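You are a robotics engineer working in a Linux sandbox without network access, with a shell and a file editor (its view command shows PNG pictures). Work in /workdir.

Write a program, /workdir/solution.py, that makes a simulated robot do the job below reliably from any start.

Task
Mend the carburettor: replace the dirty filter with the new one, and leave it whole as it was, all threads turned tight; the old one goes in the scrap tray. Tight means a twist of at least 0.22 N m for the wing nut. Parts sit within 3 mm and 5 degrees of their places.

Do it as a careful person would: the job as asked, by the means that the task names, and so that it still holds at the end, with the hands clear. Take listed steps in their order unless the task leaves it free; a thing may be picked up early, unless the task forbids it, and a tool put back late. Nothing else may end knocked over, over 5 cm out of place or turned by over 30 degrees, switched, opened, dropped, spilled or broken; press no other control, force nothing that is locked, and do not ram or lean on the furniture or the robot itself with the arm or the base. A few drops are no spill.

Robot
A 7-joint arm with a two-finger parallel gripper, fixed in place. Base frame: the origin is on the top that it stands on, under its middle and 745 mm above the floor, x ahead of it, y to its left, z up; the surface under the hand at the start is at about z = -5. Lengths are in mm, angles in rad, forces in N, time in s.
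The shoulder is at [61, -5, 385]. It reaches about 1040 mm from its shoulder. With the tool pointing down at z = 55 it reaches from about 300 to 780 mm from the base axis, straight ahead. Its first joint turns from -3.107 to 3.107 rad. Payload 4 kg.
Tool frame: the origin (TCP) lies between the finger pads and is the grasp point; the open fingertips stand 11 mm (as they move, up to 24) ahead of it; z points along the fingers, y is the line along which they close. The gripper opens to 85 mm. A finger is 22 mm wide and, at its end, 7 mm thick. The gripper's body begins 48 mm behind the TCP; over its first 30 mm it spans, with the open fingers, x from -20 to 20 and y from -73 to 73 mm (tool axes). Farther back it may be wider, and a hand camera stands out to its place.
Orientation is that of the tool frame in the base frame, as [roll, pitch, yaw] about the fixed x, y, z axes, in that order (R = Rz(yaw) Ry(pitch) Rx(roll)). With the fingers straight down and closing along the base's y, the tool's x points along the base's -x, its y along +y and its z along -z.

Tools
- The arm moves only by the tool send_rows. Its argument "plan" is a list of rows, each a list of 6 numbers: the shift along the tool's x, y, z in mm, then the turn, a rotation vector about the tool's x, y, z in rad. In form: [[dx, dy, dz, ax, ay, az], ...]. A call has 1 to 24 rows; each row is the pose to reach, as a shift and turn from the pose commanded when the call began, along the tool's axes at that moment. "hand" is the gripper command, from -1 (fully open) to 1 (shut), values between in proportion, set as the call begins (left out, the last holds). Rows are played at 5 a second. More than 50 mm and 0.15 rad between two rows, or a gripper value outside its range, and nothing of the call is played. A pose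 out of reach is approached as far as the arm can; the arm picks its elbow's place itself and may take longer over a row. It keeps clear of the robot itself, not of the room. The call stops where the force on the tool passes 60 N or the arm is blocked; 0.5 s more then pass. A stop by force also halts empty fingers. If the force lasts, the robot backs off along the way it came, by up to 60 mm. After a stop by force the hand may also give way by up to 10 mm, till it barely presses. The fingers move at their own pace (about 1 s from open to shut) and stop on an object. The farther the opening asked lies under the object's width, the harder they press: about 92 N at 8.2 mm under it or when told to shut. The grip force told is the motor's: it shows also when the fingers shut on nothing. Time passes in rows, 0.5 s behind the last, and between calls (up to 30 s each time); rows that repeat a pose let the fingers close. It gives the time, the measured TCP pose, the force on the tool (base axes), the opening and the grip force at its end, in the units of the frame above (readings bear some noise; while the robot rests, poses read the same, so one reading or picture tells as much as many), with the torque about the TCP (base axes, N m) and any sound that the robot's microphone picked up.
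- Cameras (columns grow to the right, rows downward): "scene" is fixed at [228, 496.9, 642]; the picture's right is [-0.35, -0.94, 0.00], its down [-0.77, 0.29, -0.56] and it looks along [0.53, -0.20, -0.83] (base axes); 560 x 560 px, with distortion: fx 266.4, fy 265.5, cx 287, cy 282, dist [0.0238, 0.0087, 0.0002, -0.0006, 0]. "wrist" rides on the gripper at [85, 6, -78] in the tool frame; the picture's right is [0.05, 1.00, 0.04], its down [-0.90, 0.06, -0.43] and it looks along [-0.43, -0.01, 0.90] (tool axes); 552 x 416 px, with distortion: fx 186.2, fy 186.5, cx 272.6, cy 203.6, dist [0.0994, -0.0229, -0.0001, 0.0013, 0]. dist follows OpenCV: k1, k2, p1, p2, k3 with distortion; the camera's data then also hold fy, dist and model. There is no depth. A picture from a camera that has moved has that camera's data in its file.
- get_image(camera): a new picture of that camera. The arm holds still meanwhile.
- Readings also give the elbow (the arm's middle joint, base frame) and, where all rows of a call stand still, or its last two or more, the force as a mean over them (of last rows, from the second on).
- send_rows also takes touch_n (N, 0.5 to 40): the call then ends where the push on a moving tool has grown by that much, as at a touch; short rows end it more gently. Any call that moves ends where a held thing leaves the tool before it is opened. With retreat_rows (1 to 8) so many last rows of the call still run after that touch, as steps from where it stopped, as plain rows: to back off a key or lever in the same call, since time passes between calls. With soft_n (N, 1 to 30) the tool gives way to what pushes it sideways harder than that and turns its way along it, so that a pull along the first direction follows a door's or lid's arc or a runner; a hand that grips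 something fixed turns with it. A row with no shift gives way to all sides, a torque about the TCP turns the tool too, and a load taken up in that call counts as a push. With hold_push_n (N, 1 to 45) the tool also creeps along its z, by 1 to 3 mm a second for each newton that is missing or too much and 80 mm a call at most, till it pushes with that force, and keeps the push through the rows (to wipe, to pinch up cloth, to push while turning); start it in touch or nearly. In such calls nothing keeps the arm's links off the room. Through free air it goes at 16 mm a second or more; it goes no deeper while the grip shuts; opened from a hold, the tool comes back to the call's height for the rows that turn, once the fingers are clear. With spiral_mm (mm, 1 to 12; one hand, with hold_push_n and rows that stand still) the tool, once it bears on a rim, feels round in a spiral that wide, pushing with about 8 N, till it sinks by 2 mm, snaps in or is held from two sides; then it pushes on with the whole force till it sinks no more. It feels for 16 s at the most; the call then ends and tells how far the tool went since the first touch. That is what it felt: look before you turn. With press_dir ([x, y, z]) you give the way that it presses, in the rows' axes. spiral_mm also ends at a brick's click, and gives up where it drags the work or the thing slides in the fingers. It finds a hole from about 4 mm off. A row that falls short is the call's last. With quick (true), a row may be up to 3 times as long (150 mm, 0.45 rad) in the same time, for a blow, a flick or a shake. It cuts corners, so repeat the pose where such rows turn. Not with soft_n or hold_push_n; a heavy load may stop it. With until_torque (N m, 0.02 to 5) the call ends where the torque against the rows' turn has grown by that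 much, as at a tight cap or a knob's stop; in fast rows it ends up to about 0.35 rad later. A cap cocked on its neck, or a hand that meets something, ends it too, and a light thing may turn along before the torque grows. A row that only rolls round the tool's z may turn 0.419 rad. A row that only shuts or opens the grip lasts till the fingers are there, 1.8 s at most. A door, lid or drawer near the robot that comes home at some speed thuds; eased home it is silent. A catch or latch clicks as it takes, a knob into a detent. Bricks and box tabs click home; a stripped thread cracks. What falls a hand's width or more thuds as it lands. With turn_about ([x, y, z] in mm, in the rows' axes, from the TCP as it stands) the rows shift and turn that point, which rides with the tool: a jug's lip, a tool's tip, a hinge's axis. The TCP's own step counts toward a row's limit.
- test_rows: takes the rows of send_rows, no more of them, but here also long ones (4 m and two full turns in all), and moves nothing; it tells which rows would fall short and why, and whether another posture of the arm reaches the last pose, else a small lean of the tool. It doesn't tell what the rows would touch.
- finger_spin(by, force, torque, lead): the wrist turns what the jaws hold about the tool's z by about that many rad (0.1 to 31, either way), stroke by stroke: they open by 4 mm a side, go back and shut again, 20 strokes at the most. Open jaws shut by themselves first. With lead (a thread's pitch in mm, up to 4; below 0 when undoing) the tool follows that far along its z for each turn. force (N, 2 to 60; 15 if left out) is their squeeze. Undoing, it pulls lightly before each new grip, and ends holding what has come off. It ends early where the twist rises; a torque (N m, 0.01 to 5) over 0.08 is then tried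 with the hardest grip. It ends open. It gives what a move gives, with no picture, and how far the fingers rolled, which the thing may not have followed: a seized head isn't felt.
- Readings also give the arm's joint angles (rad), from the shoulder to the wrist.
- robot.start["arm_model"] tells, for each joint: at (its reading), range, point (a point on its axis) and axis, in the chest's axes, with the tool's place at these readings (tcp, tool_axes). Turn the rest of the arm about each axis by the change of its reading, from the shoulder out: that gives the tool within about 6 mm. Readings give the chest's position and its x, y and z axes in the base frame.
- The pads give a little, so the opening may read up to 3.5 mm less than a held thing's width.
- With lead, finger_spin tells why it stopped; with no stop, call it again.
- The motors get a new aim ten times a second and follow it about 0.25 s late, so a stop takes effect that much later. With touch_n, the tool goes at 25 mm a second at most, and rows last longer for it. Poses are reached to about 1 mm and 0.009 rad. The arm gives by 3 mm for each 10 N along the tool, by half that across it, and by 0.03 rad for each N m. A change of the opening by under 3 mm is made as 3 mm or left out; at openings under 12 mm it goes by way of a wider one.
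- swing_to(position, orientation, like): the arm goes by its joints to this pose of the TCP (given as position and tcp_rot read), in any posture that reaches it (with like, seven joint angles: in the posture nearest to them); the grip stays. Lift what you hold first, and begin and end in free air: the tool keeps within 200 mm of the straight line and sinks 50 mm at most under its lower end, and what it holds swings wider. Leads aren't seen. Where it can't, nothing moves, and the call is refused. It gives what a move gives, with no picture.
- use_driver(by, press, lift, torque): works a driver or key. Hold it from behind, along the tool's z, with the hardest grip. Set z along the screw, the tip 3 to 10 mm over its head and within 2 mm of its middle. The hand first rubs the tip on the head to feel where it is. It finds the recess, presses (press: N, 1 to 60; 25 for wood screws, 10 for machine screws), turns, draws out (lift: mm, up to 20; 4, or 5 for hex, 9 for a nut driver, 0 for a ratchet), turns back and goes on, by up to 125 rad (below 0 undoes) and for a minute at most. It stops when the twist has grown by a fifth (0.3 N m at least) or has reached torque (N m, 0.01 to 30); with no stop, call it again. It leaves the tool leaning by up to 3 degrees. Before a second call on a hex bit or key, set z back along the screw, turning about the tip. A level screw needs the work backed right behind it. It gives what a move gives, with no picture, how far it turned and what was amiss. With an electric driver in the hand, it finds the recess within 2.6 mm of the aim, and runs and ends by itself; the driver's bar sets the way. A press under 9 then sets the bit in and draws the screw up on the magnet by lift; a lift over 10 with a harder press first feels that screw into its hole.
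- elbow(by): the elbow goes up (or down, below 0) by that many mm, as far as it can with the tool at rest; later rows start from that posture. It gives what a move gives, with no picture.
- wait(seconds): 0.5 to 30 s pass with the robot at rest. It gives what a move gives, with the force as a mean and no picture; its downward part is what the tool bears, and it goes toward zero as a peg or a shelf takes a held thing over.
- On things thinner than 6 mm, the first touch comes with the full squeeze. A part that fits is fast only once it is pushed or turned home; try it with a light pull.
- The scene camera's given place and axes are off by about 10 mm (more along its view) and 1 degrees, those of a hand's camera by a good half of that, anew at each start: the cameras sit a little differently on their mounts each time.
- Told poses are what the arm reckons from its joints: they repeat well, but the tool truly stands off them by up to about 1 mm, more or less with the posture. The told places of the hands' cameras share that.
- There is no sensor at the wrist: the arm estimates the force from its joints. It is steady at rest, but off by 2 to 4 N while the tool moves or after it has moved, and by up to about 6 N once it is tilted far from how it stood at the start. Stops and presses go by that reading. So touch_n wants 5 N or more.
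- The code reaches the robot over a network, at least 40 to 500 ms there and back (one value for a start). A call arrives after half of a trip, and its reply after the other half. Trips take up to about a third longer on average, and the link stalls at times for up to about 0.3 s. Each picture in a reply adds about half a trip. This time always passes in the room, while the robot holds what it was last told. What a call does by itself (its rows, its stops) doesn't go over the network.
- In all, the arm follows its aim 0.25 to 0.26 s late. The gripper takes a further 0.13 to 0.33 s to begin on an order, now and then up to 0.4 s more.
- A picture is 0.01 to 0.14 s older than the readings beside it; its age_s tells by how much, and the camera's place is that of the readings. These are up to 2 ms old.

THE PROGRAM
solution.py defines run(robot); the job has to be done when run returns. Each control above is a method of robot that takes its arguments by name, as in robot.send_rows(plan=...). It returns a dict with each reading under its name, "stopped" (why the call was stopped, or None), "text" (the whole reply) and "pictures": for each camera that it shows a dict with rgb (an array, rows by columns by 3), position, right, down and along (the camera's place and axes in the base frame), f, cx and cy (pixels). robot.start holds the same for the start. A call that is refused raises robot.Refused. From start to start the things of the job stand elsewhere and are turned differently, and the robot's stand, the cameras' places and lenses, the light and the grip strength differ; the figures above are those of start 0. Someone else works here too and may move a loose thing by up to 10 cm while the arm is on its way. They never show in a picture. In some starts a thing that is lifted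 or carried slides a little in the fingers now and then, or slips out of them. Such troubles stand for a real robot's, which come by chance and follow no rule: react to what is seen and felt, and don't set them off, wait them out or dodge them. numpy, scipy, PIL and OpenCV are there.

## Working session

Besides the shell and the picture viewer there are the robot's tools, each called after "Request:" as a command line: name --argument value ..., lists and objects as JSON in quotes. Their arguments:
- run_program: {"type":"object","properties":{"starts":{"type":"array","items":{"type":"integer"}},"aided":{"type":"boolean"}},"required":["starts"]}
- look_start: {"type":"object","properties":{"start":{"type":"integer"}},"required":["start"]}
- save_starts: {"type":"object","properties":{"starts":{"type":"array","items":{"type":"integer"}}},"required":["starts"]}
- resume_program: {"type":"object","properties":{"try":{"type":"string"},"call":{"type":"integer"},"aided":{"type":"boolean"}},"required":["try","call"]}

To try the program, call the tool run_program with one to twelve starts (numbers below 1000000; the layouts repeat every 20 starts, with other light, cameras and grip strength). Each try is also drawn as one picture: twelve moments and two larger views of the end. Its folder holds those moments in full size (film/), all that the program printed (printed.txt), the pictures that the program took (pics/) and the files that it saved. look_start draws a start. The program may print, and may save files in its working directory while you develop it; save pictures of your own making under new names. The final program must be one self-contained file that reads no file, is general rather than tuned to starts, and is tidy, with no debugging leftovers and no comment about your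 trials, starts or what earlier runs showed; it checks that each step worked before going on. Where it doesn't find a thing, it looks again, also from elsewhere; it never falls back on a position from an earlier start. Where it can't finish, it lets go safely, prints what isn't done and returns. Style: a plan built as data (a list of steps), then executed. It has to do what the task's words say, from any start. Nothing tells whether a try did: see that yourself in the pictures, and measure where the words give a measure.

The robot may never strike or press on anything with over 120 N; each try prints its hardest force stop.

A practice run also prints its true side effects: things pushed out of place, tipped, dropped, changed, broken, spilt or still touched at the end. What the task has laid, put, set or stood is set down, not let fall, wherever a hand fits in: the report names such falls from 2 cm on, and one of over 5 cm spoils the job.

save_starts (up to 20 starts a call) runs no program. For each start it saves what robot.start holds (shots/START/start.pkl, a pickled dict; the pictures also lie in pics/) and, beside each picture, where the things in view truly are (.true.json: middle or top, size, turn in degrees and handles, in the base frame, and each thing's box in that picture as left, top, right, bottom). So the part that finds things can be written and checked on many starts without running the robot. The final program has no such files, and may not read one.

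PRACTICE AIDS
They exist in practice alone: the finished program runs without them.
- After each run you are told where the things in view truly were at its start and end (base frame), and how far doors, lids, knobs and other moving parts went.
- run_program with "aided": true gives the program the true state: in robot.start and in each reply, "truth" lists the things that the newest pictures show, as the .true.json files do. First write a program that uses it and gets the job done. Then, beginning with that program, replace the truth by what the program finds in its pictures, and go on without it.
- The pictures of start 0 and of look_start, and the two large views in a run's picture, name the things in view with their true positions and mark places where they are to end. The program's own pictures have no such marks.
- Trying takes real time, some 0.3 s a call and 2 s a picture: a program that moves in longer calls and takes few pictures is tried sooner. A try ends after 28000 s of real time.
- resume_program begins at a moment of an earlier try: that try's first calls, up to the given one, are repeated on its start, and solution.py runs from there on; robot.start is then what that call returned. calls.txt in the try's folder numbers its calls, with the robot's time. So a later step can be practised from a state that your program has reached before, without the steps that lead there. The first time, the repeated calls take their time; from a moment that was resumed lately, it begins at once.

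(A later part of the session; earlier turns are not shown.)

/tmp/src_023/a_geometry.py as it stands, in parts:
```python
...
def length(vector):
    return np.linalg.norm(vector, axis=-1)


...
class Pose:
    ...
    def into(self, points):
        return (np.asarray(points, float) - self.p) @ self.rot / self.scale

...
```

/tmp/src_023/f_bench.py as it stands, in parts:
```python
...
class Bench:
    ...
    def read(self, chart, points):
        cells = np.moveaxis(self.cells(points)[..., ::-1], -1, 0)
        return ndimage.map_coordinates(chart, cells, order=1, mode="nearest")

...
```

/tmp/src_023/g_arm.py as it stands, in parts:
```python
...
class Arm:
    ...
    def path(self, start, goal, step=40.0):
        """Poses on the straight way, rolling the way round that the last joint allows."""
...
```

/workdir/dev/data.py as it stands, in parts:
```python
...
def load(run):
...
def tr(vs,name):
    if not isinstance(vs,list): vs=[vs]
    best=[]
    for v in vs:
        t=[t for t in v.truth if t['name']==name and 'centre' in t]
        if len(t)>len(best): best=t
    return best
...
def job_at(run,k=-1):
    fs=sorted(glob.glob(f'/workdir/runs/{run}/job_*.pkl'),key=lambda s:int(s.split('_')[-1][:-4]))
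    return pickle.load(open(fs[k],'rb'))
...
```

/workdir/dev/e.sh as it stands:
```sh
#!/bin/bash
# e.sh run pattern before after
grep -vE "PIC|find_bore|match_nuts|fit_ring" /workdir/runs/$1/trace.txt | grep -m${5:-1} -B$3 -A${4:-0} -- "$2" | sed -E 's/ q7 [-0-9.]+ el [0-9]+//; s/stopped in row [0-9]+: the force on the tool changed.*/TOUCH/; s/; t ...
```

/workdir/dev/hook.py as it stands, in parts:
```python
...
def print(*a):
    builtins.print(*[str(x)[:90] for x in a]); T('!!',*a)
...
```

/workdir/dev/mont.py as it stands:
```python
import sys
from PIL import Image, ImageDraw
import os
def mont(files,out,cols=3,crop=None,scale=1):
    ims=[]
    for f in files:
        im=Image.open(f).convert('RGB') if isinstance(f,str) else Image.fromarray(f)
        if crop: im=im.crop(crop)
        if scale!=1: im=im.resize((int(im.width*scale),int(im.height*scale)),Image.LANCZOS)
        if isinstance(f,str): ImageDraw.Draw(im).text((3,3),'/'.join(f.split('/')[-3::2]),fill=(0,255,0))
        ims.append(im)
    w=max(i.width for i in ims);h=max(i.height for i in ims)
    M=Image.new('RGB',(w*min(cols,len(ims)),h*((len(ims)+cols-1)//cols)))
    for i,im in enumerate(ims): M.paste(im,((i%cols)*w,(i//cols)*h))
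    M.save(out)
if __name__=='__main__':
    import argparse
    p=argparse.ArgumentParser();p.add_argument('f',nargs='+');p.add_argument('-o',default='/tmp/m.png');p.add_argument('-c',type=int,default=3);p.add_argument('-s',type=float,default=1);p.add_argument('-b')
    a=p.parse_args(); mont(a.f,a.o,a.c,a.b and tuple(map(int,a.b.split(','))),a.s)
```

```bash
cd /workdir && cat dev/data.py; grep -E "PIC|track left|pick_up left" runs/025_start38/trace.txt | awk '/PIC/{p=$3;next}{print p,$0}' | sed -n 5,24p | cut -c1-150; for r in runs/02[45]_*; do echo -n "$r: "; grep -E "track (left|right)" $r/trace.txt | grep -v "d \[0. 0. 0.\]" | wc -l; done | paste - - - -
```

```text
import sys,glob,pickle,numpy as np,types,os
sys.path.insert(0,'/workdir/dev')
from mont import mont
np.set_printoptions(precision=2,suppress=True,linewidth=200)
S=types.ModuleType('S'); sys.modules['S']=S
for f in sorted(glob.glob('/workdir/src/*.py')): exec(compile(open(f).read(),f,'exec'),S.__dict__)
globals().update({k:v for k,v in S.__dict__.items() if not k.startswith('__')})
def load(run):
    out=[]
    with open(f'{run}/log.pkl','rb') as f:
        while True:
            try: e=pickle.load(f)
            except EOFError: break
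            out+= e if isinstance(e,list) else [e]
    vs=[]
    for e in out:
        tag,o,st=e[:3]
        if 'wrist' not in o['pictures']: continue
        v=View(o['pictures']['wrist'],Pose(np.array(st['position'],float),Rotation.from_euler('xyz',st['tcp_rot']).as_matrix()),st['width'],e[3] if len(e)>3 else np.zeros(6))
        v.tag=tag; v.truth=o.get('truth',[]); v.st=st; vs.append(v)
    return vs
def tr(vs,name):
    if not isinstance(vs,list): vs=[vs]
    best=[]
    for v in vs:
        t=[t for t in v.truth if t['name']==name and 'centre' in t]
        if len(t)>len(best): best=t
    return best
def u8(x): return np.clip(x,0,255).astype(np.uint8)
SURV=sorted(glob.glob('/workdir/runs/01[01]_start*'),key=lambda s:int(s.split('start')[-1]))
def true_lid(vs):
    t=tr(vs,'air cleaner lid')[0]; s=t['size'][0]/190
    return flat([t['centre'][0],t['centre'][1],(t['centre'][2]+sum(t['foot_top_z']))/3-3.3*s],np.radians(t['yaw']),s)

CAL=pickle.load(open('/workdir/dev/cal.pkl','rb')) if os.path.exists('/workdir/dev/cal.pkl') else {}
def cal(r):
    vs=load(r); L,m=CAL[r]
    for v in vs: v.camera=v.mounted(m)
    if (L.p[:2]-[60,0])@L.rot[:2,1]<0: L=L.turned(UP*PI)
    return vs,L,L.p[2]-LID_HEIGHT*L.scale
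def job_at(run,k=-1):
    fs=sorted(glob.glob(f'/workdir/runs/{run}/job_*.pkl'),key=lambda s:int(s.split('_')[-1][:-4]))
    return pickle.load(open(fs[k],'rb'))
def draw(im,v,pts,col,z=1):
    for u in v.pixels(pts).reshape(-1,2): cv2.circle(im,tuple(int(round((c+.5)*z-.5)) for c in u),1,col,-1)
def chart_image(j,vs):
    B=j.scene.bench; P=B.points
    acc=np.zeros(P.shape); W=np.zeros(P.shape[:2])+1e-30
    for v in [v for v in vs if 'survey_bench' in v.tag]:
        w=v.shows(P)*np.exp(-length((P-v.camera.p)[...,:2])/15); acc+=v.sample(P)*w[...,None]; W+=w
    im=cv2.resize(u8(acc/W[...,None]),None,fx=2,fy=2)
    for m,c in ((B.room[0]>0,(0,255,0)),(B.space[7]==0,(255,255,0)),(B.space[16]==0,(255,0,255))):
        cv2.drawContours(im,cv2.findContours(cv2.resize(m.astype(np.uint8),None,fx=2,fy=2),cv2.RETR_LIST,1)[0],-1,c,1)
    for t in j.scene.things:
        m=t.outside(P)<0
        cv2.drawContours(im,cv2.findContours(cv2.resize(m.astype(np.uint8),None,fx=2,fy=2),cv2.RETR_LIST,1)[0],-1,(0,0,255),1)
    return im[::-1].copy()
65  * track left wing nut [671.8 -39.1   4.6] y-62.7 t0.0 d [0. 0. 0.] TRUE [672.0, -39.0, 4.0] y-64.0 t0 z[-5.0, 12.0]
66  * track left wing nut [671.8 -39.1   4.6] y-62.7 t0.0 d [0. 0. 0.] TRUE [672.0, -39.0, 4.0] y-64.0 t0 z[-5.0, 12.0]
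67  * track left wing nut [672.  -39.3  23.5] y-62.6 t0.2 d [0. 0. 0.] TRUE [672.0, -39.0, 22.0] y-65.0 t0 z[14.0, 31.0]
68  * track left wing nut [672.1 -38.3 153.9] y-62.6 t0.2 d [0. 0. 0.] TRUE [672.0, -38.0, 153.0] y-65.0 t0 z[144.0, 161.0]
69  * track left wing nut [ 552.9 -112.6  153.7] y76.9 t0.2 d [0. 0. 0.] TRUE [553.0, -112.0, 153.0] y75.0 t0 z[144.0, 161.0]
70  * track left wing nut [ 551.3 -118.5  143.8] y77.2 t0.0 d [-1.4 -6.2  0. ] TRUE [553.0, -112.0, 143.0] y75.0 t0 z[134.0, 152.0]
71  * track left wing nut [ 551.5 -118.7  144. ] y77.2 t0.0 d [-1.6 -6.8  0. ] TRUE [554.0, -106.0, 143.0] y75.0 t0 z[134.0, 152.0]
72  * track left wing nut [ 552.6 -114.2  143.7] y77.2 t0.0 d [-0.4 -1.8  0. ] TRUE [556.0, -99.0, 143.0] y75.0 t0 z[134.0, 152.0]
73  * track left wing nut [ 552.5 -112.8  143.6] y77.2 t0.0 d [0. 0. 0.] TRUE [556.0, -98.0, 143.0] y75.0 t0 z[134.0, 152.0]
74  * track left wing nut [ 553.3 -113.   164.4] y-137.3 t0.1 d [0. 0. 0.] TRUE [542.0, -123.0, 163.0] y-139.0 t0 z[154.0, 172.0]
75  * track left wing nut [ 553.1 -112.2  153.8] y77.3 t0.2 d [0.4 1.6 0. ] TRUE [556.0, -99.0, 153.0] y76.0 t0 z[144.0, 162.0]
76  * track left wing nut [ 552.5 -116.2  143.6] y77.3 t0.2 d [-0.5 -2.1  0. ] TRUE [556.0, -101.0, 143.0] y76.0 t0 z[134.0, 152.0]
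77  * track left wing nut [ 552.5 -114.   143.9] y77.3 t0.2 d [0. 0. 0.] TRUE [556.0, -98.0, 143.0] y76.0 t0 z[134.0, 152.0]
78  * track left wing nut [ 553.7 -111.4  163.5] y-137.0 t0.2 d [0. 0. 0.] TRUE [542.0, -122.0, 163.0] y-138.0 t0 z[154.0, 172.0]
79  * track left wing nut [ 552.7 -111.1  153.9] y77.0 t0.3 d [0. 0. 0.] TRUE [556.0, -95.0, 153.0] y76.0 t0 z[144.0, 162.0]
80  * track left wing nut [ 553.1 -111.2  143.6] y77.0 t0.4 d [0. 0. 0.] TRUE [556.0, -96.0, 143.0] y76.0 t0 z[134.0, 152.0]
81  * track left wing nut [ 552.2 -113.5  166.5] y-137.3 t0.1 d [0. 0. 0.] TRUE [540.0, -124.0, 166.0] y-138.0 t0 z[157.0, 175.0]
82  * track left wing nut [ 506.4 -339.6  146.3] y-112.6 t0.1 d [0. 0. 0.] TRUE [500.0, -354.0, 146.0] y-113.0 t0 z[137.0, 155.0]
83  * track left wing nut [ 506.2 -339.4   16.7] y-112.6 t0.1 d [0. 0. 0.] TRUE [500.0, -354.0, 16.0] y-113.0 t0 z[8.0, 25.0]
87  * pick_up left wing nut rough False cost 0.0 tool [ 500.1 -354.7   20.8] y-113.8 t0.0
runs/024_start20: 0	runs/024_start21: 0	runs/024_start22: 0	runs/024_start23: 0
runs/024_start24: 1	runs/024_start25: 0	runs/024_start26: 0	runs/024_start27: 1
runs/024_start28: 0	runs/024_start29: 1	runs/025_start30: 0	runs/025_start31: 2
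runs/025_start32: 3	runs/025_start33: 0	runs/025_start34: 1	runs/025_start35: 0
runs/025_start36: 0	runs/025_start37: 0	runs/025_start38: 12	runs/025_start39: 1
```

```bash
cd /workdir && cat > dev/slideset.py <<'EOF'
import sys; sys.path.insert(0,'/workdir/dev')
from data import *
import re
out=[]
for r in sorted(sum([glob.glob('/workdir/runs/%s_*'%k) for k in sys.argv[1:]],[])):
    vs=load(r); L=open(r+'/trace.txt').read().split('\n'); k=None; seq=0
    try: s=job_at(r.split('/')[-1]).seat.scale
    except Exception as e: s=1.0
    for l in L:
        if ' PIC ' in l: k=int(l.split()[2]); tag=l.split()[3]
        if 'set_opening' in l: seq+=1
        if re.match(r' \* track \w+ wing nut',l) and 'sense_load' in tag and 'TRUE' in l:
            v=vs[k]; t=min(tr(v,'wing nut'),key=lambda t:length(np.array(t['centre'])-v.tool.p))
            c=v.tool.into(np.array(t['centre'],float))
            if length(c)<35 and v.tool.tilt<0.05 and t['tilt']<25:
                v.rgb=v.rgb.astype(np.uint8); v.truth=t
                p=np.array(re.search(r'\[([^\]]*)\]',l).group(1).split(),float); d=np.array(re.search(r' d \[([^\]]*)\]',l).group(1).split(),float)
                out.append(dict(run=r.split('/')[-1],k=k,v=v,true=c,guess=v.tool.into(p-d),got=v.tool.into(p),s=s,seq=seq,tilt=t['tilt']))
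pickle.dump(out,open('/tmp/slides.pkl','wb')); print(len(out))
for o in out:
    if abs(o['true'][0])>1.6 or abs(o['got'][0]-o['guess'][0])>0.5: 
        if o['run']!='025_start38': print(o['run'],o['k'],'true %.1f guess %.1f got %.1f'%(o['true'][0],o['guess'][0],o['got'][0]),'z %.1f'%(o['true'][2]-o['guess'][2]),'tilt',o['tilt'])
EOF
python3 dev/slideset.py 017 018 022 023 024 025
```

```text
735
017_start0 65 true 2.1 guess 0.1 got 0.1 z 0.4 tilt 0
017_start0 66 true 1.7 guess 0.1 got 0.1 z 0.2 tilt 0
017_start1 25 true 1.6 guess 1.7 got 1.7 z 1.0 tilt 5
017_start3 77 true -1.7 guess -0.1 got -0.1 z 1.9 tilt 0
017_start4 64 true -1.8 guess -0.3 got -0.3 z 0.9 tilt 0
017_start6 18 true -0.1 guess 1.8 got -1.5 z -1.5 tilt 0
017_start6 24 true 1.7 guess 0.7 got 0.7 z 1.5 tilt 0
017_start9 23 true 0.6 guess -0.3 got -2.7 z -2.2 tilt 0
018_start10 18 true -2.2 guess -1.2 got -1.2 z 0.9 tilt 1
018_start10 19 true -2.0 guess -1.2 got -1.2 z 0.6 tilt 1
018_start14 71 true 0.8 guess 0.2 got -6.5 z 1.2 tilt 0
018_start14 74 true 0.3 guess -6.4 got -0.9 z 1.2 tilt 0
018_start15 23 true -3.2 guess 2.7 got 2.7 z 0.0 tilt 1
018_start15 24 true -3.1 guess 2.6 got 2.6 z 0.2 tilt 1
018_start15 25 true -3.5 guess 2.6 got 2.6 z 0.2 tilt 1
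018_start16 69 true -0.8 guess -0.1 got -5.3 z 1.3 tilt 1
018_start16 70 true -0.4 guess -5.3 got -0.9 z 1.4 tilt 1
018_start18 19 true -2.2 guess -1.6 got -1.6 z 0.6 tilt 0
018_start18 20 true -2.1 guess -1.6 got -1.6 z 0.9 tilt 0
022_start19 33 true 1.8 guess -0.9 got -0.9 z 0.8 tilt 1
022_start19 34 true 1.7 guess -0.9 got -0.9 z 1.1 tilt 1
022_start19 35 true 2.2 guess -0.8 got -0.8 z 0.5 tilt 1
022_start19 36 true 2.2 guess -0.9 got 1.3 z 0.6 tilt 1
022_start19 37 true 2.2 guess 1.4 got 1.4 z 1.2 tilt 1
022_start4 18 true -0.3 guess 0.9 got -0.7 z -0.7 tilt 0
023_start11 69 true -8.9 guess -0.3 got -0.3 z 1.4 tilt 0
023_start14 29 true 11.5 guess 0.5 got 0.5 z 0.8 tilt 0
023_start14 30 true 12.2 guess 0.5 got 0.5 z 0.7 tilt 0
023_start14 31 true 11.7 guess 0.5 got 0.5 z 0.8 tilt 0
023_start14 32 true 11.0 guess 0.5 got 0.5 z 1.8 tilt 0
023_start14 40 true -9.7 guess -0.3 got -0.3 z 1.3 tilt 0
023_start14 55 true 0.1 guess 0.2 got -1.4 z 1.8 tilt 0
023_start14 57 true -0.3 guess -1.4 got 0.4 z 1.2 tilt 0
023_start16 29 true 8.5 guess 0.1 got 0.1 z 1.1 tilt 0
023_start16 62 true -2.1 guess -0.6 got -0.6 z 1.2 tilt 0
023_start16 63 true -1.8 guess -0.6 got -0.6 z 1.1 tilt 0
023_start5 18 true 2.0 guess 1.0 got 1.0 z 0.1 tilt 0
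023_start5 19 true 1.6 guess 1.0 got 1.0 z 0.3 tilt 0
023_start5 20 true 2.2 guess 1.0 got 1.0 z 0.0 tilt 0
024_start20 20 true 1.8 guess 0.7 got 0.7 z -0.7 tilt 0
024_start20 24 true 2.7 guess 1.6 got 1.6 z -1.9 tilt 0
024_start20 25 true 2.8 guess 1.6 got 1.6 z -0.8 tilt 1
024_start20 64 true 1.6 guess 0.0 got 0.0 z -0.3 tilt 0
024_start20 74 true -2.1 guess -0.6 got -0.6 z 0.4 tilt 1
024_start20 75 true -1.9 guess -0.6 got -0.6 z 0.2 tilt 1
024_start21 25 true 1.7 guess 0.4 got 0.4 z 0.6 tilt 2
024_start22 23 true 1.6 guess 1.1 got 1.1 z 0.4 tilt 1
024_start24 25 true 1.7 guess 0.5 got 0.5 z 0.2 tilt 0
024_start24 66 true 1.6 guess 0.4 got 2.0 z 0.5 tilt 0
024_start25 18 true -2.1 guess 2.3 got 2.3 z 0.8 tilt 0
024_start25 19 true -3.4 guess 2.4 got 2.4 z 1.4 tilt 1
024_start25 20 true -2.5 guess 2.4 got 2.4 z 1.4 tilt 1
024_start27 80 true 1.7 guess -0.4 got 1.5 z 1.3 tilt 6
024_start27 81 true 1.8 guess 1.5 got 1.5 z 1.7 tilt 6
024_start27 83 true 2.0 guess 1.6 got 1.6 z 1.2 tilt 6
024_start27 84 true 2.3 guess 1.6 got 1.6 z 1.2 tilt 6
024_start27 86 true 1.6 guess 1.6 got 1.6 z 1.2 tilt 6
024_start29 19 true -1.7 guess 0.2 got 0.2 z 1.9 tilt 1
024_start29 20 true -1.7 guess 0.2 got 0.2 z 1.4 tilt 1
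024_start29 24 true -2.3 guess -0.6 got -0.6 z -0.5 tilt 1
024_start29 25 true -2.5 guess -0.6 got -2.4 z -0.5 tilt 1
024_start29 26 true -2.4 guess -2.3 got -2.3 z -0.8 tilt 1
024_start29 75 true -1.9 guess -0.5 got -0.5 z 2.1 tilt 0
025_start31 19 true -0.3 guess -0.3 got -1.9 z -1.5 tilt 0
025_start31 79 true 0.3 guess -0.8 got 0.9 z 1.5 tilt 0
025_start32 20 true -1.9 guess 0.3 got 5.5 z 12.1 tilt 1
025_start32 21 true -2.0 guess 5.4 got -0.5 z 11.7 tilt 0
025_start32 22 true -1.6 guess -0.5 got -5.4 z 11.7 tilt 0
025_start34 20 true 0.2 guess 0.3 got -1.3 z -0.7 tilt 0
025_start34 79 true 1.6 guess 0.7 got 0.7 z 0.7 tilt 0
025_start39 18 true 1.6 guess 0.8 got 0.8 z 0.6 tilt 0
025_start39 19 true 1.6 guess 0.8 got 0.8 z 1.2 tilt 0
```

```bash
cd /workdir && cat > /tmp/dr.py <<'EOF'
import re,glob,sys,numpy as np
for f in sorted(sum([glob.glob('runs/%s_*/trace.txt'%r) for r in sys.argv[1:]],[])):
    L=open(f).read().split('\n'); out=[]; cur=None; Fm=0; tagm=''
    for l in L:
        m=re.match(r'   c\d+ (\S+) t \S+ \[([^\]]*)\].* F \[([^\]]*)\]',l)
        if not m: continue
        p=np.array(m.group(2).split(),float); F=np.array(m.group(3).split(','),float)
        if np.linalg.norm(F)>Fm: Fm=np.linalg.norm(F); tagm=l.split()[0]+m.group(1)
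        if 'grip_on_stud/move' in m.group(1) and 'travel' not in m.group(1):
            if cur is None or cur[3]: cur=[p,0,0,0]; out.append(cur)
            cur[0]=p
        if 'swing_back/roll' in m.group(1): cur[1]=max(cur[1],np.linalg.norm((p-cur[0])[:2])); cur[3]+=1
        if 'stroke/roll' in m.group(1): cur[2]=max(cur[2],np.linalg.norm(F))
    print(f.split('/')[1],' | '.join('d%.1f F%.0f n%d'%tuple(c[1:]) for c in out),' max %.0f'%Fm,tagm)
EOF
python3 /tmp/dr.py 024 025; grep -E "unscrew" runs/024_start25/trace.txt | sed -n 20,36p | cut -c1-250
```

```text
024_start20 d0.9 F5 n13 | d1.9 F6 n12 | d1.0 F5 n13 | d1.0 F3 n13  max 6 c179unscrew/stroke/roll
024_start21 d1.1 F2 n7 | d2.4 F6 n10 | d1.1 F3 n9 | d1.1 F4 n10  max 6 c128unscrew/stroke/roll
024_start22 d1.3 F5 n11 | d1.8 F5 n13 | d1.0 F5 n12 | d1.2 F4 n12  max 6 c357screw_on_nut/start_thread/roll
024_start23 d1.3 F6 n14 | d1.6 F6 n13 | d1.0 F3 n14 | d0.7 F4 n14  max 6 c65unscrew/thread_holds/feel
024_start24 d1.6 F4 n9 | d1.4 F4 n13 | d1.0 F4 n13 | d0.9 F3 n13  max 7 c104put_down/lower/feel
024_start25 d3.3 F7 n11 | d2.0 F6 n9 | d0.9 F5 n10 | d0.7 F3 n10  max 7 c95unscrew/stroke/roll
024_start26 d1.1 F6 n8 | d1.9 F6 n10 | d0.6 F5 n10 | d0.9 F4 n11  max 6 c151unscrew/stroke/roll
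024_start27 d1.7 F4 n13 | d1.6 F3 n13 | d1.1 F5 n12 | d0.8 F4 n12  max 6 c477screw_on_nut/start_thread/roll
024_start28 d0.9 F3 n9 | d1.7 F3 n8 | d0.9 F4 n9 | d1.2 F3 n10  max 5 c304screw_on_nut/start_thread/roll
024_start29 d3.0 F6 n14 | d2.2 F5 n10 | d0.7 F5 n13 | d0.9 F5 n13  max 6 c70take_off_nut/unscrew/thread_holds
025_start30 d1.2 F4 n13 | d1.0 F4 n12 | d1.0 F5 n13 | d0.9 F4 n13  max 9 c304bring_over/travel/move
025_start31 d0.8 F6 n11 | d1.4 F5 n9 | d1.2 F5 n11 | d0.7 F3 n11  max 6 c56unscrew/stroke/roll
025_start32 d1.6 F5 n12 | d1.4 F3 n12 | d0.8 F4 n11 | d0.6 F3 n11  max 5 c61unscrew/stroke/roll
025_start33 d1.4 F4 n9 | d1.5 F3 n9 | d1.1 F3 n10 | d1.0 F3 n11  max 6 c197put_down/bring_over/move
025_start34 d1.1 F3 n11 | d1.2 F4 n13 | d1.0 F3 n13 | d1.3 F3 n13  max 5 c219put_down/bring_over/move
025_start35 d1.6 F4 n10 | d1.3 F6 n12 | d0.9 F5 n11 | d1.2 F2 n11  max 7 c170take_off_nut/unscrew/thread_holds
025_start36 d1.6 F4 n11 | d1.1 F4 n8 | d0.8 F5 n10 | d0.6 F3 n10  max 9 c274transfer/pick_up/feel
025_start37 d1.0 F5 n8 | d1.2 F4 n10 | d0.7 F3 n10 | d0.7 F5 n10  max 6 c432screw_on_nut/start_thread/roll
025_start38 d1.3 F5 n11 | d1.0 F3 n11 | d0.5 F3 n10 | d1.0 F4 n10  max 7 c342screw_on_nut/start_thread/roll
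025_start39 d1.1 F4 n10 | d0.9 F5 n10 | d0.5 F6 n10 | d0.7 F3 n10  max 6 c358run_down/stroke/roll
   c70 unscrew/stroke/roll t 160.3 [ 571.5 -222.7  147.5] y66.9 t0.2 F [1.0, 1.2, 2.8] Mz 0.13 w 14.1 g 39.5 q7 0.96 el 587
   c71 unscrew/thread_holds/feel t 162.0 [ 571.5 -222.8  147.5] y66.6 t0.3 F [1.1, 0.1, 2.8] Mz 0.11 w 14.1 g 39.4 q7 0.96 el 588 stopped in row 4: the force on the tool changed by as much as was aske
   c72 take_off_nut/unscrew/thread_holds t 163.2 [ 571.5 -222.8  147.5] y66.6 t0.3 F [1.5, 1.4, 2.9] Mz 0.12 w 14.1 g 40.3 q7 0.96 el 588
   c73 unscrew/swing_back/set_opening t 164.8 [ 571.3 -223.8  147.6] y66.6 t0.4 F [0.3, -0.3, 0.9] Mz -0.04 w 43.5 g 0.1 q7 0.95 el 590
   c74 unscrew/swing_back/roll t 168.1 [ 571.2 -223.6  146.9] y-113.5 t0.2 F [0.4, -0.1, 1.6] Mz 0.02 w 43.5 g 0.0 q7 -0.99 el 608
   c75 unscrew/stroke/roll t 172.3 [ 571.8 -222.8  148. ] y66.7 t0.2 F [1.0, 2.2, 2.5] Mz 0.0 w 14.1 g 40.3 q7 0.98 el 594
   c76 unscrew/thread_holds/feel t 174.0 [ 571.8 -222.9  148. ] y66.7 t0.4 F [0.8, 0.8, 2.9] Mz 0.03 w 14.1 g 39.9 q7 0.98 el 594 stopped in row 4: the force on the tool changed by as much as was aske
   c77 take_off_nut/unscrew/thread_holds t 175.2 [ 571.8 -222.9  148. ] y66.7 t0.4 F [1.1, 2.3, 2.7] Mz -0.02 w 14.1 g 40.1 q7 0.98 el 594
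   c78 unscrew/swing_back/set_opening t 177.2 [ 571.4 -223.5  147.8] y66.7 t0.2 F [0.6, -1.1, 0.7] Mz -0.02 w 43.5 g 0.1 q7 0.98 el 594
   c79 unscrew/swing_back/roll t 181.1 [ 570.9 -224.3  147.4] y-113.5 t0.0 F [1.2, -0.6, 1.1] Mz 0.02 w 43.5 g 0.0 q7 -0.96 el 600
   c80 unscrew/stroke/roll t 185.0 [ 572.1 -222.5  148.2] y66.8 t0.3 F [1.7, 2.9, 1.2] Mz 0.1 w 14.1 g 39.4 q7 0.98 el 595
   c81 unscrew/thread_holds/feel t 186.8 [ 572.1 -222.6  148.2] y67.0 t0.3 F [-0.3, 1.4, 0.9] Mz 0.07 w 14.1 g 39.4 q7 0.98 el 595 stopped in row 5: the force on the tool changed by as much as was aske
   c82 take_off_nut/unscrew/thread_holds t 188.8 [ 572.1 -222.5  148.2] y66.8 t0.2 F [-0.4, -1.0, 1.1] Mz 0.06 w 14.1 g 39.8 q7 0.98 el 594
   c83 unscrew/swing_back/set_opening t 190.6 [ 572.2 -221.9  148.8] y66.8 t0.2 F [-0.7, -0.4, 1.6] Mz 0.08 w 43.5 g 0.1 q7 0.98 el 596
   c84 unscrew/swing_back/roll t 193.7 [ 573.2 -221.2  148.9] y-113.4 t0.4 F [1.2, -0.8, 1.0] Mz 0.0 w 43.5 g 0.0 q7 -0.96 el 601
   c85 unscrew/stroke/roll t 197.9 [ 570.7 -225.1  149.5] y66.5 t0.2 F [-4.4, -3.4, 2.1] Mz 0.12 w 14.1 g 39.5 q7 0.99 el 600
   c86 unscrew/thread_holds/feel t 199.6 [ 570.6 -225.2  149.4] y66.7 t0.3 F [-1.8, 0.0, 1.7] Mz 0.09 w 14.1 g 40.5 q7 0.99 el 601 stopped in row 4: the force on the tool changed by as much as was aske
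```

```bash
cd /workdir && cat > /tmp/sl.py <<'EOF'
import re,glob,sys,numpy as np
for f in sorted(sum([glob.glob('runs/%s_*/trace.txt'%r) for r in sys.argv[1:]],[])):
    L=open(f).read().split('\n'); prev=''
    for l in L:
        if ' PIC ' in l: tag=l.split()[3]
        if l.startswith(' * track') and 'sense_load' in tag and ' d [' in l and 'nut' not in l:
            d=np.array(re.search(r' d \[([^\]]*)\]',l).group(1).split(),float)
            if np.linalg.norm(d)>3.5: print(f.split('/')[1],l[9:130],'| prev',prev[prev.find('TRUE'):])
            prev=l
        if 'held thing left' in l: print(f.split('/')[1],'DROP',re.sub(r' +',' ',l[:110]))
EOF
python3 /tmp/sl.py 017 018 024 025; dev/e.sh 025_start32 "held thing left" 12 0
```

```text
017_start0 DROP  c178 put_down/bring_over/move t 399.6 [455. 176.7 71.3] y-49.5 t0.5 F [-0.1, -1.4, 1.1] Mz -0.03 w 0.0 g 
017_start0 DROP !! take off the right wing nut: stopped in row 21: the held thing left the tool; the commanded pose is now the
017_start0 lid [292.  370.2 140.5] y-49.9 t0.1 d [ 0.1 -0.  -8.1] TRUE [292.0, 371.0, 144.0] y130.0 t0 z[132.0, 157.0] | prev TRUE [580.0, 251.0, 152.0] y130.0 t0 z[140.0, 164.0]
017_start2 dirty filter [469.5 437.9 174. ] y140.8 t1.9 d [ 1.3 -1.1 -5.1] TRUE [469.0, 439.0, 154.0] y-39.0 t1 z[131.0, 178.0] | prev TRUE [617.0, 224.0, 160.0] y131.0 t0 z[138.0, 182.0]
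017_start2 lid [728.7 300.3  10.7] y-48.1 t0.4 d [  0.1  -0.8 -10.4] TRUE [729.0, 300.0, 14.0] y132.0 t0 z[2.0, 27.0] | prev TRUE [617.0, 223.0, 98.0] y-49.0 t0 z[76.0, 121.0]
017_start6 DROP  c300 bring_over/rise_for/move t 664.3 [ 320.1 -594.5 218.1] y168.7 t1.4 F [1.4, 0.1, -0.1] Mz 0.07 w 0.0 g
017_start7 DROP  c303 bring_over/rise_for/move t 648.7 [ 697.7 -139.6 137. ] y5.6 t0.2 F [-0.4, -0.4, 0.8] Mz 0.04 w 0.0 g 
017_start7 DROP !! put the lid back: stopped in row 6: the held thing left the tool; the commanded pose is now the measured on
017_start7 DROP  c323 bring_over/rise_for/move t 685.9 [ 697.2 -138.9 138.6] y5.5 t0.2 F [1.3, -1.0, 0.7] Mz -0.05 w 0.0 g 
017_start7 DROP !! put the lid back: stopped in row 6: the held thing left the tool; the commanded pose is now the measured on
017_start8 lid [620.9 -85.6 148.6] y-84.8 t0.4 d [-0.4  0.2 -6.6] TRUE [621.0, -86.0, 152.0] y95.0 t0 z[140.0, 165.0] | prev TRUE [614.0, -411.0, 157.0] y27.0 t0 z[145.0, 170.0]
017_start9 dirty filter [ 570.7 -167.6  190.2] y-87.7 t17.6 d [-0.4 10.1  8.3] TRUE [570.0, -177.0, 162.0] y92.0 t0 z[140.0, 183.0] | prev TRUE [570.0, -177.0, 107.0] y92.0 t0 z[85.0, 129.0]
017_start9 dirty filter [ 571.1 -177.7  182.7] y-87.7 t0.1 d [  0.4 -10.1  -7.6] TRUE [570.0, -177.0, 161.0] y92.0 t0 z[139.0, 183.0 | prev TRUE [570.0, -177.0, 162.0] y92.0 t0 z[140.0, 183.0]
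018_start10 lid [505.5 115.3  14.2] y-88.3 t0.1 d [-0.2 -0.  -6.1] TRUE [506.0, 116.0, 18.0] y92.0 t0 z[5.0, 31.0] | prev TRUE [507.0, 116.0, 155.0] y92.0 t0 z[142.0, 168.0]
018_start10 dirty filter [663.6 137.5 154.2] y91.4 t0.4 d [ -0.1  -0.9 -11.4] TRUE [664.0, 137.0, 133.0] y-89.0 t1 z[110.0, 157.0] | prev TRUE [645.0, -132.0, 175.0] y92.0 t2 z[150.0, 200.0]
018_start10 dirty filter [663.5 137.6 180. ] y91.3 t0.4 d [-0.  -0.6 -5.6] TRUE [664.0, 137.0, 159.0] y-89.0 t0 z[136.0, 182.0] | prev TRUE [560.0, -446.0, 165.0] y92.0 t3 z[138.0, 192.0]
018_start14 lid [706.2 -53.3 141.9] y-85.4 t1.5 d [ 0.1  0.1 -6.4] TRUE [706.0, -53.0, 146.0] y95.0 t0 z[134.0, 159.0] | prev TRUE [706.0, -53.0, 27.0] y95.0 t0 z[15.0, 39.0]
018_start14 DROP  c343 bring_over/rise_for/move t 711.3 [ 665. -286.2 176.7] y-62.6 t0.1 F [-0.1, -0.3, 1.4] Mz -0.04 w 0.0
018_start14 DROP !! screw the left wing nut tight: stopped in row 9: the held thing left the tool; the commanded pose is now th
018_start15 new filter [ 588.  -265.6  181.1] y-86.1 t0.2 d [ 0.  -0.4 -4.7] TRUE [588.0, -265.0, 160.0] y94.0 t1 z[137.0, 183.0] | prev TRUE [583.0, -474.0, 167.0] y-87.0 t0 z[144.0, 189.0]
018_start17 DROP  c124 unscrew/stroke/roll t 261.7 [ 536.6 -143.1 147.8] y-69.9 t0.1 F [-0.9, -0.6, 3.8] Mz 0.05 w 0.0 g 41.
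018_start17 DROP !! take off the left wing nut: stopped in row 4: the held thing left the tool; the commanded pose is now the m
018_start19 DROP  c104 put_down/bring_over/move t 213.4 [ 525.4 -398.3 154.6] y-15.7 t1.0 F [-0.8, 0.6, -0.3] Mz 0.13 w 0.0 
018_start19 DROP !! take off the left wing nut: stopped in row 4: the held thing left the tool; the commanded pose is now the m
018_start19 dirty filter [607.1   9.7 153.8] y97.8 t0.6 d [ 0.1 -0.5 -6.8] TRUE [608.0, 9.0, 133.0] y-82.0 t1 z[111.0, 156.0] | prev TRUE [602.0, -233.0, 161.0] y97.0 t0 z[140.0, 183.0]
018_start19 dirty filter [607.6   9.3  46.3] y97.3 t0.4 d [ 0.  -0.2 -3.9] TRUE [608.0, 9.0, 26.0] y-83.0 t0 z[4.0, 48.0] | prev TRUE [608.0, 9.0, 133.0] y-82.0 t1 z[111.0, 156.0]
018_start19 new filter [ 601.7 -232.   112.1] y-83.2 t0.7 d [-0.   0.1 -5. ] TRUE [602.0, -232.0, 91.0] y97.0 t1 z[68.0, 114.0] | prev TRUE [602.0, -233.0, 157.0] y97.0 t0 z[135.0, 178.0]
018_start19 lid [ 552.1 -528.7   18.2] y-82.9 t0.1 d [-0.3 -0.1 -3.8] TRUE [552.0, -529.0, 21.0] y97.0 t0 z[9.0, 34.0] | prev TRUE [603.0, -232.0, 96.0] y97.0 t1 z[74.0, 119.0]
018_start19 DROP  c585 travel/rise_for/move t 1089.3 [ 620.4 -400.9 163.2] y-83.0 t16.9 F [0.3, -0.4, -0.5] Mz -0.13 w 8.3 g
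018_start19 DROP  c596 run_down/stroke/roll t 1115.0 [ 595.1 -175.8 140.1] y69.0 t0.3 F [-1.2, -0.9, 0.2] Mz -0.02 w 0.0 g 3
018_start19 DROP !! screw the left wing nut tight: stopped in row 6: the held thing left the tool; the commanded pose is now th
018_start19 DROP  c706 bring_over/travel/move t 1316.2 [ 468.5 -156.5 160.7] y-105.9 t61.5 F [0.8, 0.1, 1.0] Mz -0.05 w 21.1
018_start19 DROP !! screw the left wing nut tight: stopped in row 19: the held thing left the tool; the commanded pose is now t
024_start23 new filter [ 590.6 -204.3  107.6] y-84.0 t0.6 d [ 0.  -0.1 -6.4] TRUE [590.0, -204.0, 88.0] y96.0 t1 z[66.0, 110.0] | prev TRUE [590.0, -203.0, 155.0] y96.0 t0 z[133.0, 176.0]
024_start24 lid [ 553.6 -635.8    7.3] y-138.9 t3.7 d [ 0.3  0.8 -7.1] TRUE [554.0, -636.0, 11.0] y41.0 t4 z[-5.0, 27.0] | prev TRUE [554.0, -637.0, 148.0] y41.0 t0 z[135.0, 160.0]
024_start29 lid [ 506.5 -542.9  142.3] y-64.6 t0.2 d [ 0.4  0.2 -5. ] TRUE [507.0, -542.0, 145.0] y116.0 t0 z[132.0, 158.0] | prev TRUE [571.0, -178.0, 151.0] y93.0 t0 z[138.0, 164.0]
025_start31 DROP  c190 transfer/pick_up/feel t 415.6 [ 513.4 -155.7 163.3] y6.2 t8.6 F [-0.7, -0.4, -1.4] Mz -0.02 w 0.0 g 6
025_start31 new filter [ 515.5 -157.7  120.2] y-83.7 t4.2 d [ 0.1 -0.9 -5.5] TRUE [515.0, -156.0, 100.0] y-84.0 t1 z[76.0, 124.0] | prev TRUE [515.0, -155.0, 165.0] y-84.0 t2 z[140.0, 190.0]
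025_start32 DROP  c116 put_down/bring_over/move t 245.2 [ 533.9 -391.6 28.4] y4.4 t0.3 F [0.7, 2.7, -0.6] Mz 0.13 w 4.0 g 3
025_start32 DROP !! take off the left wing nut: stopped in row 6: the held thing left the tool; the commanded pose is now the m
025_start32 lid [ 736.4 -195.2  139.5] y-85.8 t0.8 d [ 0.3  0.2 -4.4] TRUE [737.0, -196.0, 143.0] y94.0 t1 z[130.0, 157.0] | prev TRUE [598.0, -110.0, 158.0] y94.0 t0 z[146.0, 170.0]
025_start32 lid [ 597.1 -110.2  140.7] y-85.6 t0.8 d [-0.   0.4 -4.8] TRUE [598.0, -110.0, 145.0] y95.0 t1 z[131.0, 158.0] | prev TRUE [722.0, -267.0, 150.0] y94.0 t0 z[138.0, 162.0]
025_start34 lid [ 676.7 -296.9  151.3] y-17.7 t7.0 d [ 0.7 -0.6 -6.5] TRUE [676.0, -296.0, 155.0] y162.0 t7 z[130.0, 181.0] | prev TRUE [676.0, -296.0, 38.0] y162.0 t7 z[12.0, 65.0]
025_start35 dirty filter [574.  -13.7 183.4] y86.9 t0.1 d [ 0.   0.4 -5.1] TRUE [574.0, -15.0, 163.0] y-93.0 t0 z[140.0, 185.0] | prev TRUE [590.0, -265.0, 167.0] y94.0 t0 z[145.0, 189.0]
025_start35 dirty filter [574.9 -13.8  51.4] y86.4 t0.3 d [-0.  -0.3 -7.2] TRUE [575.0, -15.0, 31.0] y-94.0 t0 z[8.0, 54.0] | prev TRUE [574.0, -15.0, 163.0] y-93.0 t0 z[140.0, 185.0]
 c104 take_off_nut/unscrew/thread_holds t 217.8 [592.1 -52.3 142.3] y84.7 t0.1 F [-3.5, 0.5, -0.2] Mz 0.15 w 12.8 g 37.0
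 c105 unscrew/swing_back/set_opening t 220.1 [592.2 -52.2 142.4] y84.7 t0.1 F [1.7, 2.7, -0.2] Mz 0.08 w 44.0 g 0.0
 c106 unscrew/swing_back/roll t 223.1 [593.2 -51.1 143.3] y-95.7 t0.2 F [1, 0.5, -1.5] Mz 0.07 w 44.0 g 0.0
 c107 unscrew/stroke/roll t 227.1 [592.6 -52.2 143.8] y84.6 t0.3 F [-2.3, 1.3, 0.7] Mz 0.13 w 12.8 g 37.0
 c108 unscrew/thread_holds/feel t 228.7 [592.2 -51.7 151. ] y84.2 t0.3 F [1.1, 2.1, -1.5] Mz 0.06 w 12.8 g 36.9
 c109 bring_over/rise_for/move t 231.1 [592.6 -51.1 179.4] y84.2 t0.3 F [0.9, 0.4, -1.3] Mz 0.16 w 12.8 g 36.6
 * track left wing nut [592.4 -50.9 162.1] y84.2 t0.1 d [0. 0. 0.] TRUE [593, -51, 161] y-116.0 t0 z[153, 170]
 c111 bring_over/travel/move t 235.7 [ 534. -391.6 169.8] y4.4 t0.3 F [1.1, 0.4, -0.8] Mz 0.08 w 12.8 g 36.5
 c112 bring_over/travel/move t 236.7 [ 534.2 -391.4 168.5] y4.4 t0.3 F [0.6, 0.7, -0.3] Mz 0.12 w 12.8 g 36.5
 * track left wing nut [ 534.4 -391.1 151.2] y4.4 t0.1 d [0. 0. 0.] TRUE [535, -392, 151] y164.0 t0 z[142, 159]
 c114 put_down/bring_over/move t 237.9 [ 534.2 -391.5 168.7] y4.4 t0.3 F [0.6, 0.6, -0.3] Mz 0.12 w 12.8 g 37.1
 c115 put_down/bring_over/move t 243.3 [ 533.9 -391.7 52.5] y4.4 t0.3 F [1.8, 1.4, 0.6] Mz 0.07 w 12.8 g 36.5
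 c116 put_down/bring_over/move t 245.2 [ 533.9 -391.6 28.4] y4.4 t0.3 F [0.7, 2.7, -0.6] Mz 0.13 w 4.0 g 33.2 stopped in row 6: the held thing left the tool
```

```bash
cd /workdir && grep -ho "heard: .*" runs/0{17,18,24,25}_*/trace.txt | sort | uniq -c; for r in runs/02[45]_*; do grep -A1 "tighten/roll" $r/trace.txt | grep -o "tighten/roll\|Mz [-0-9.]*\|leave_on_stud" | tr '\n' ' ' | sed 's/tighten.roll Mz//g; s/leave_on_stud Mz/ | free/g; s/  */ /g'; echo; done
```

```text
      1 heard: thud stopped in row 19: the held thing left the tool; the commanded pose is
      1 heard: thud stopped in row 4: the held thing left the tool; the commanded pose is 
      1 heard: thud stopped in row 7: the held thing left the tool; the commanded pose is 
      1 heard: thud stopped in row 9: the held thing left the tool; the commanded pose is 
 0.16 0.44 0.5 0.58 0.58 0.44 0.33 0.5 0.74 0.33 0.36 0.43 0.76 0.8 0.99 1.06 | free 0.04 0.09 0.24 0.48 0.47 0.4 0.35 0.29 0.57 0.45 0.67 0.69 0.69 0.56 0.79 0.53 0.95 0.72 0.78 0.88 1.07 | free -0.04 
 0.47 0.51 0.54 0.6 0.72 0.78 0.79 0.79 0.91 0.8 0.87 1.03 | free -0.06 0.34 0.22 0.47 0.64 0.65 0.27 0.53 0.79 0.46 0.75 0.69 0.66 0.98 0.79 0.68 0.92 0.78 1.0 0.93 0.99 Mz 0.05 0.99 1.02 | free 0.14 
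 0.32 0.39 0.47 0.49 0.59 0.16 0.49 0.4 0.44 0.54 0.46 0.9 0.78 0.9 0.83 0.68 0.99 0.66 1.04 | free -0.01 0.02 0.32 0.07 0.17 0.2 0.09 -0.07 0.06 0.12 -0.03 -0.08 0.11 0.07 0.34 0.25 0.03 0.43 0.36 0.22 0.13 Mz -0.04 0.0 0.57 0.17 0.47 0.19 0.27 0.36 0.38 0.61 0.84 0.94 0.88 0.94 0.82 0.93 1.04 | free -0.13 
 0.2 0.42 0.4 0.58 0.51 0.5 0.44 0.51 0.58 0.64 0.56 0.62 0.64 0.79 0.76 0.72 0.94 0.77 0.71 0.82 Mz -0.23 0.82 0.77 0.91 0.98 1.07 | free -0.12 0.37 0.34 0.45 0.4 0.34 0.43 0.38 0.49 0.35 0.55 0.56 0.67 0.67 0.62 0.79 0.77 0.75 0.68 0.69 0.88 Mz -0.12 0.67 0.89 0.98 0.98 0.81 1.11 | free -0.07 
 0.45 0.34 0.47 0.47 0.37 0.47 0.59 0.5 0.11 0.66 0.65 0.55 0.24 0.45 0.52 0.77 0.76 0.91 0.63 0.74 Mz 0.16 0.64 0.76 1.03 | free -0.07 0.2 0.41 0.1 0.09 0.01 0.18 0.08 -0.14 -0.05 -0.09 0.31 0.3 0.36 0.5 0.49 0.41 0.28 0.12 0.1 0.63 Mz -0.16 0.41 0.56 0.63 0.36 0.32 0.6 0.44 0.83 0.78 0.78 0.51 0.47 0.81 0.81 0.84 1.11 | free 0.15 
 0.36 0.53 0.74 0.85 0.53 0.76 0.71 0.86 0.72 0.66 0.88 0.77 1.02 | free 0.02 0.37 0.59 0.37 0.37 0.35 0.53 0.72 0.69 0.66 0.79 0.93 0.69 0.71 0.76 0.99 0.95 1.07 | free 0.08 
 0.45 0.53 0.34 0.24 0.25 0.35 0.13 0.17 0.24 0.03 -0.05 -0.02 -0.06 -0.11 0.02 0.4 0.61 0.43 0.49 0.62 Mz 0.07 0.4 0.25 0.64 0.76 0.79 0.78 0.87 0.9 0.77 0.61 0.82 1.1 | free 0.03 0.35 0.54 0.39 0.46 0.4 0.46 0.26 0.24 0.33 0.28 0.06 -0.08 0.03 0.19 -0.01 0.09 0.23 0.47 0.56 0.61 Mz 0.15 -0.02 0.19 0.33 0.63 0.92 0.69 0.85 1.07 | free -0.01 
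 0.31 0.21 0.25 0.34 0.16 0.32 0.19 0.53 0.22 0.17 -0.1 -0.02 0.18 0.1 0.42 0.45 0.56 0.28 0.07 0.23 Mz -0.18 0.23 0.39 0.61 0.14 0.29 0.82 0.55 0.75 0.94 1.08 | free -0.14 -0.07 0.33 0.33 0.09 0.41 0.37 0.19 -0.01 0.12 0.12 0.01 0.35 0.36 0.18 0.46 0.37 0.67 0.1 0.66 0.6 Mz -0.15 0.43 0.71 0.72 0.67 0.76 0.88 0.73 0.68 0.82 0.82 0.51 0.75 1.05 | free -0.03 
 -0.01 0.39 0.32 0.3 0.48 0.36 0.59 0.55 0.41 0.86 0.58 0.63 0.59 0.83 0.66 0.58 0.67 0.72 0.79 1.1 | free 0.0 0.29 0.38 0.4 0.22 0.43 0.29 0.4 0.59 0.57 0.64 0.53 0.56 0.68 0.56 0.65 0.74 0.82 0.91 0.92 0.77 Mz -0.01 0.87 0.97 1.07 | free -0.02 
 0.48 0.61 0.66 0.65 0.67 0.63 0.62 0.74 0.75 0.61 0.6 0.51 0.73 0.91 0.77 0.96 0.73 0.95 0.95 1.05 | free 0.05 0.42 0.62 0.48 0.31 0.5 0.73 0.72 0.72 0.82 0.91 0.77 0.82 0.93 0.89 1.04 | free 0.1 
 0.16 0.07 0.09 0.24 0.12 0.25 0.08 0.43 0.22 0.36 0.21 0.63 0.61 0.46 0.61 0.56 0.52 0.52 0.54 0.63 Mz -0.14 0.72 0.57 0.78 0.83 1.07 | free -0.02 0.29 0.16 0.54 0.53 0.33 0.25 0.54 0.61 0.68 0.61 0.61 0.48 0.75 0.86 0.59 0.93 0.55 0.67 0.69 0.93 Mz -0.21 0.96 0.73 0.89 0.87 0.87 0.8 0.93 0.98 0.98 1.0 1.36 | free -0.04 
 0.16 0.54 0.41 0.58 0.57 0.5 0.6 0.65 0.62 0.53 0.63 0.92 0.71 0.85 0.7 0.95 1.0 1.11 | free 0.1 0.32 0.55 0.31 0.55 0.35 0.74 0.33 0.66 0.63 0.75 0.64 0.87 0.56 0.6 1.04 | free 0.0 
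 0.57 0.77 0.78 0.56 0.9 0.63 0.84 0.76 0.96 0.88 1.03 | free 0.09 0.69 0.47 0.47 0.6 0.49 0.76 0.54 0.59 0.66 0.89 0.95 0.65 0.73 0.74 1.08 | free 0.12 
 0.57 0.57 0.45 0.66 0.7 0.48 0.37 0.74 0.59 0.49 0.65 0.63 0.88 0.9 0.8 1.03 | free -0.02 0.48 0.36 0.13 0.21 0.25 0.15 0.22 0.05 0.19 0.4 0.51 0.38 0.32 0.37 0.2 0.45 0.67 0.65 0.42 0.66 Mz 0.01 0.47 0.71 0.5 0.89 0.45 0.59 0.69 0.65 0.95 0.81 1.13 | free -0.02 
 0.29 0.36 0.48 0.41 0.51 0.55 0.51 0.56 0.43 0.44 0.53 0.76 0.64 0.68 0.91 0.77 0.62 0.82 0.85 0.81 Mz -0.08 0.67 0.7 0.83 0.83 0.93 0.94 1.04 | free -0.12 0.04 -0.07 0.1 0.11 0.2 0.06 0.07 0.11 -0.02 0.05 0.03 0.15 0.13 0.12 0.14 0.16 0.06 0.04 0.12 0.08 Mz 0.07 0.19 0.51 0.76 0.5 0.78 0.51 0.75 0.88 0.82 0.73 0.76 0.64 0.76 0.84 0.98 0.9 1.0 1.09 | free -0.03 
 0.47 0.76 0.51 0.89 0.88 0.85 0.64 0.8 1.06 | free 0.31 0.64 0.75 0.84 1.12 | free 0.29 
 0.45 0.5 0.54 0.62 0.62 0.67 0.8 0.82 0.91 0.84 0.73 0.76 0.77 0.95 0.9 1.05 | free 0.14 0.54 0.65 0.68 0.55 0.62 0.56 0.51 0.6 0.6 0.69 0.75 0.68 0.98 0.92 0.98 0.99 1.08 | free -0.04 
 0.1 0.41 0.36 0.56 0.6 0.45 0.39 0.42 0.54 0.71 0.71 0.69 0.72 0.74 0.9 0.81 0.66 0.79 0.95 0.71 Mz -0.21 0.99 0.81 1.0 0.82 0.88 0.84 0.98 1.06 | free -0.14 0.35 0.41 0.39 0.43 0.53 0.3 0.47 0.43 0.52 0.51 0.5 0.53 0.46 0.77 0.82 0.62 0.77 0.96 0.97 0.95 Mz -0.19 0.81 0.85 0.81 1.07 | free -0.27 
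 0.36 0.58 0.71 0.51 0.31 0.7 0.75 0.86 0.74 0.97 0.79 0.83 1.01 | free 0.01 0.3 0.68 0.54 0.53 0.7 0.6 0.81 0.66 0.83 0.86 0.61 0.78 1.05 | free 0.11 
 0.51 0.68 0.44 0.73 0.65 0.41 0.22 0.4 0.28 0.25 0.24 0.14 0.25 0.34 0.68 0.67 0.63 0.67 0.62 0.53 Mz -0.02 0.56 0.96 0.76 0.56 0.65 0.76 0.66 0.68 0.98 1.33 | free 0.21 0.55 0.69 0.68 0.63 0.56 0.5 0.5 0.2 0.41 0.06 0.04 0.15 0.23 0.51 0.48 0.58 0.7 0.46 0.29 0.91 Mz 0.15 0.61 0.83 0.75 0.86 0.91 1.16 | free 0.1 
```

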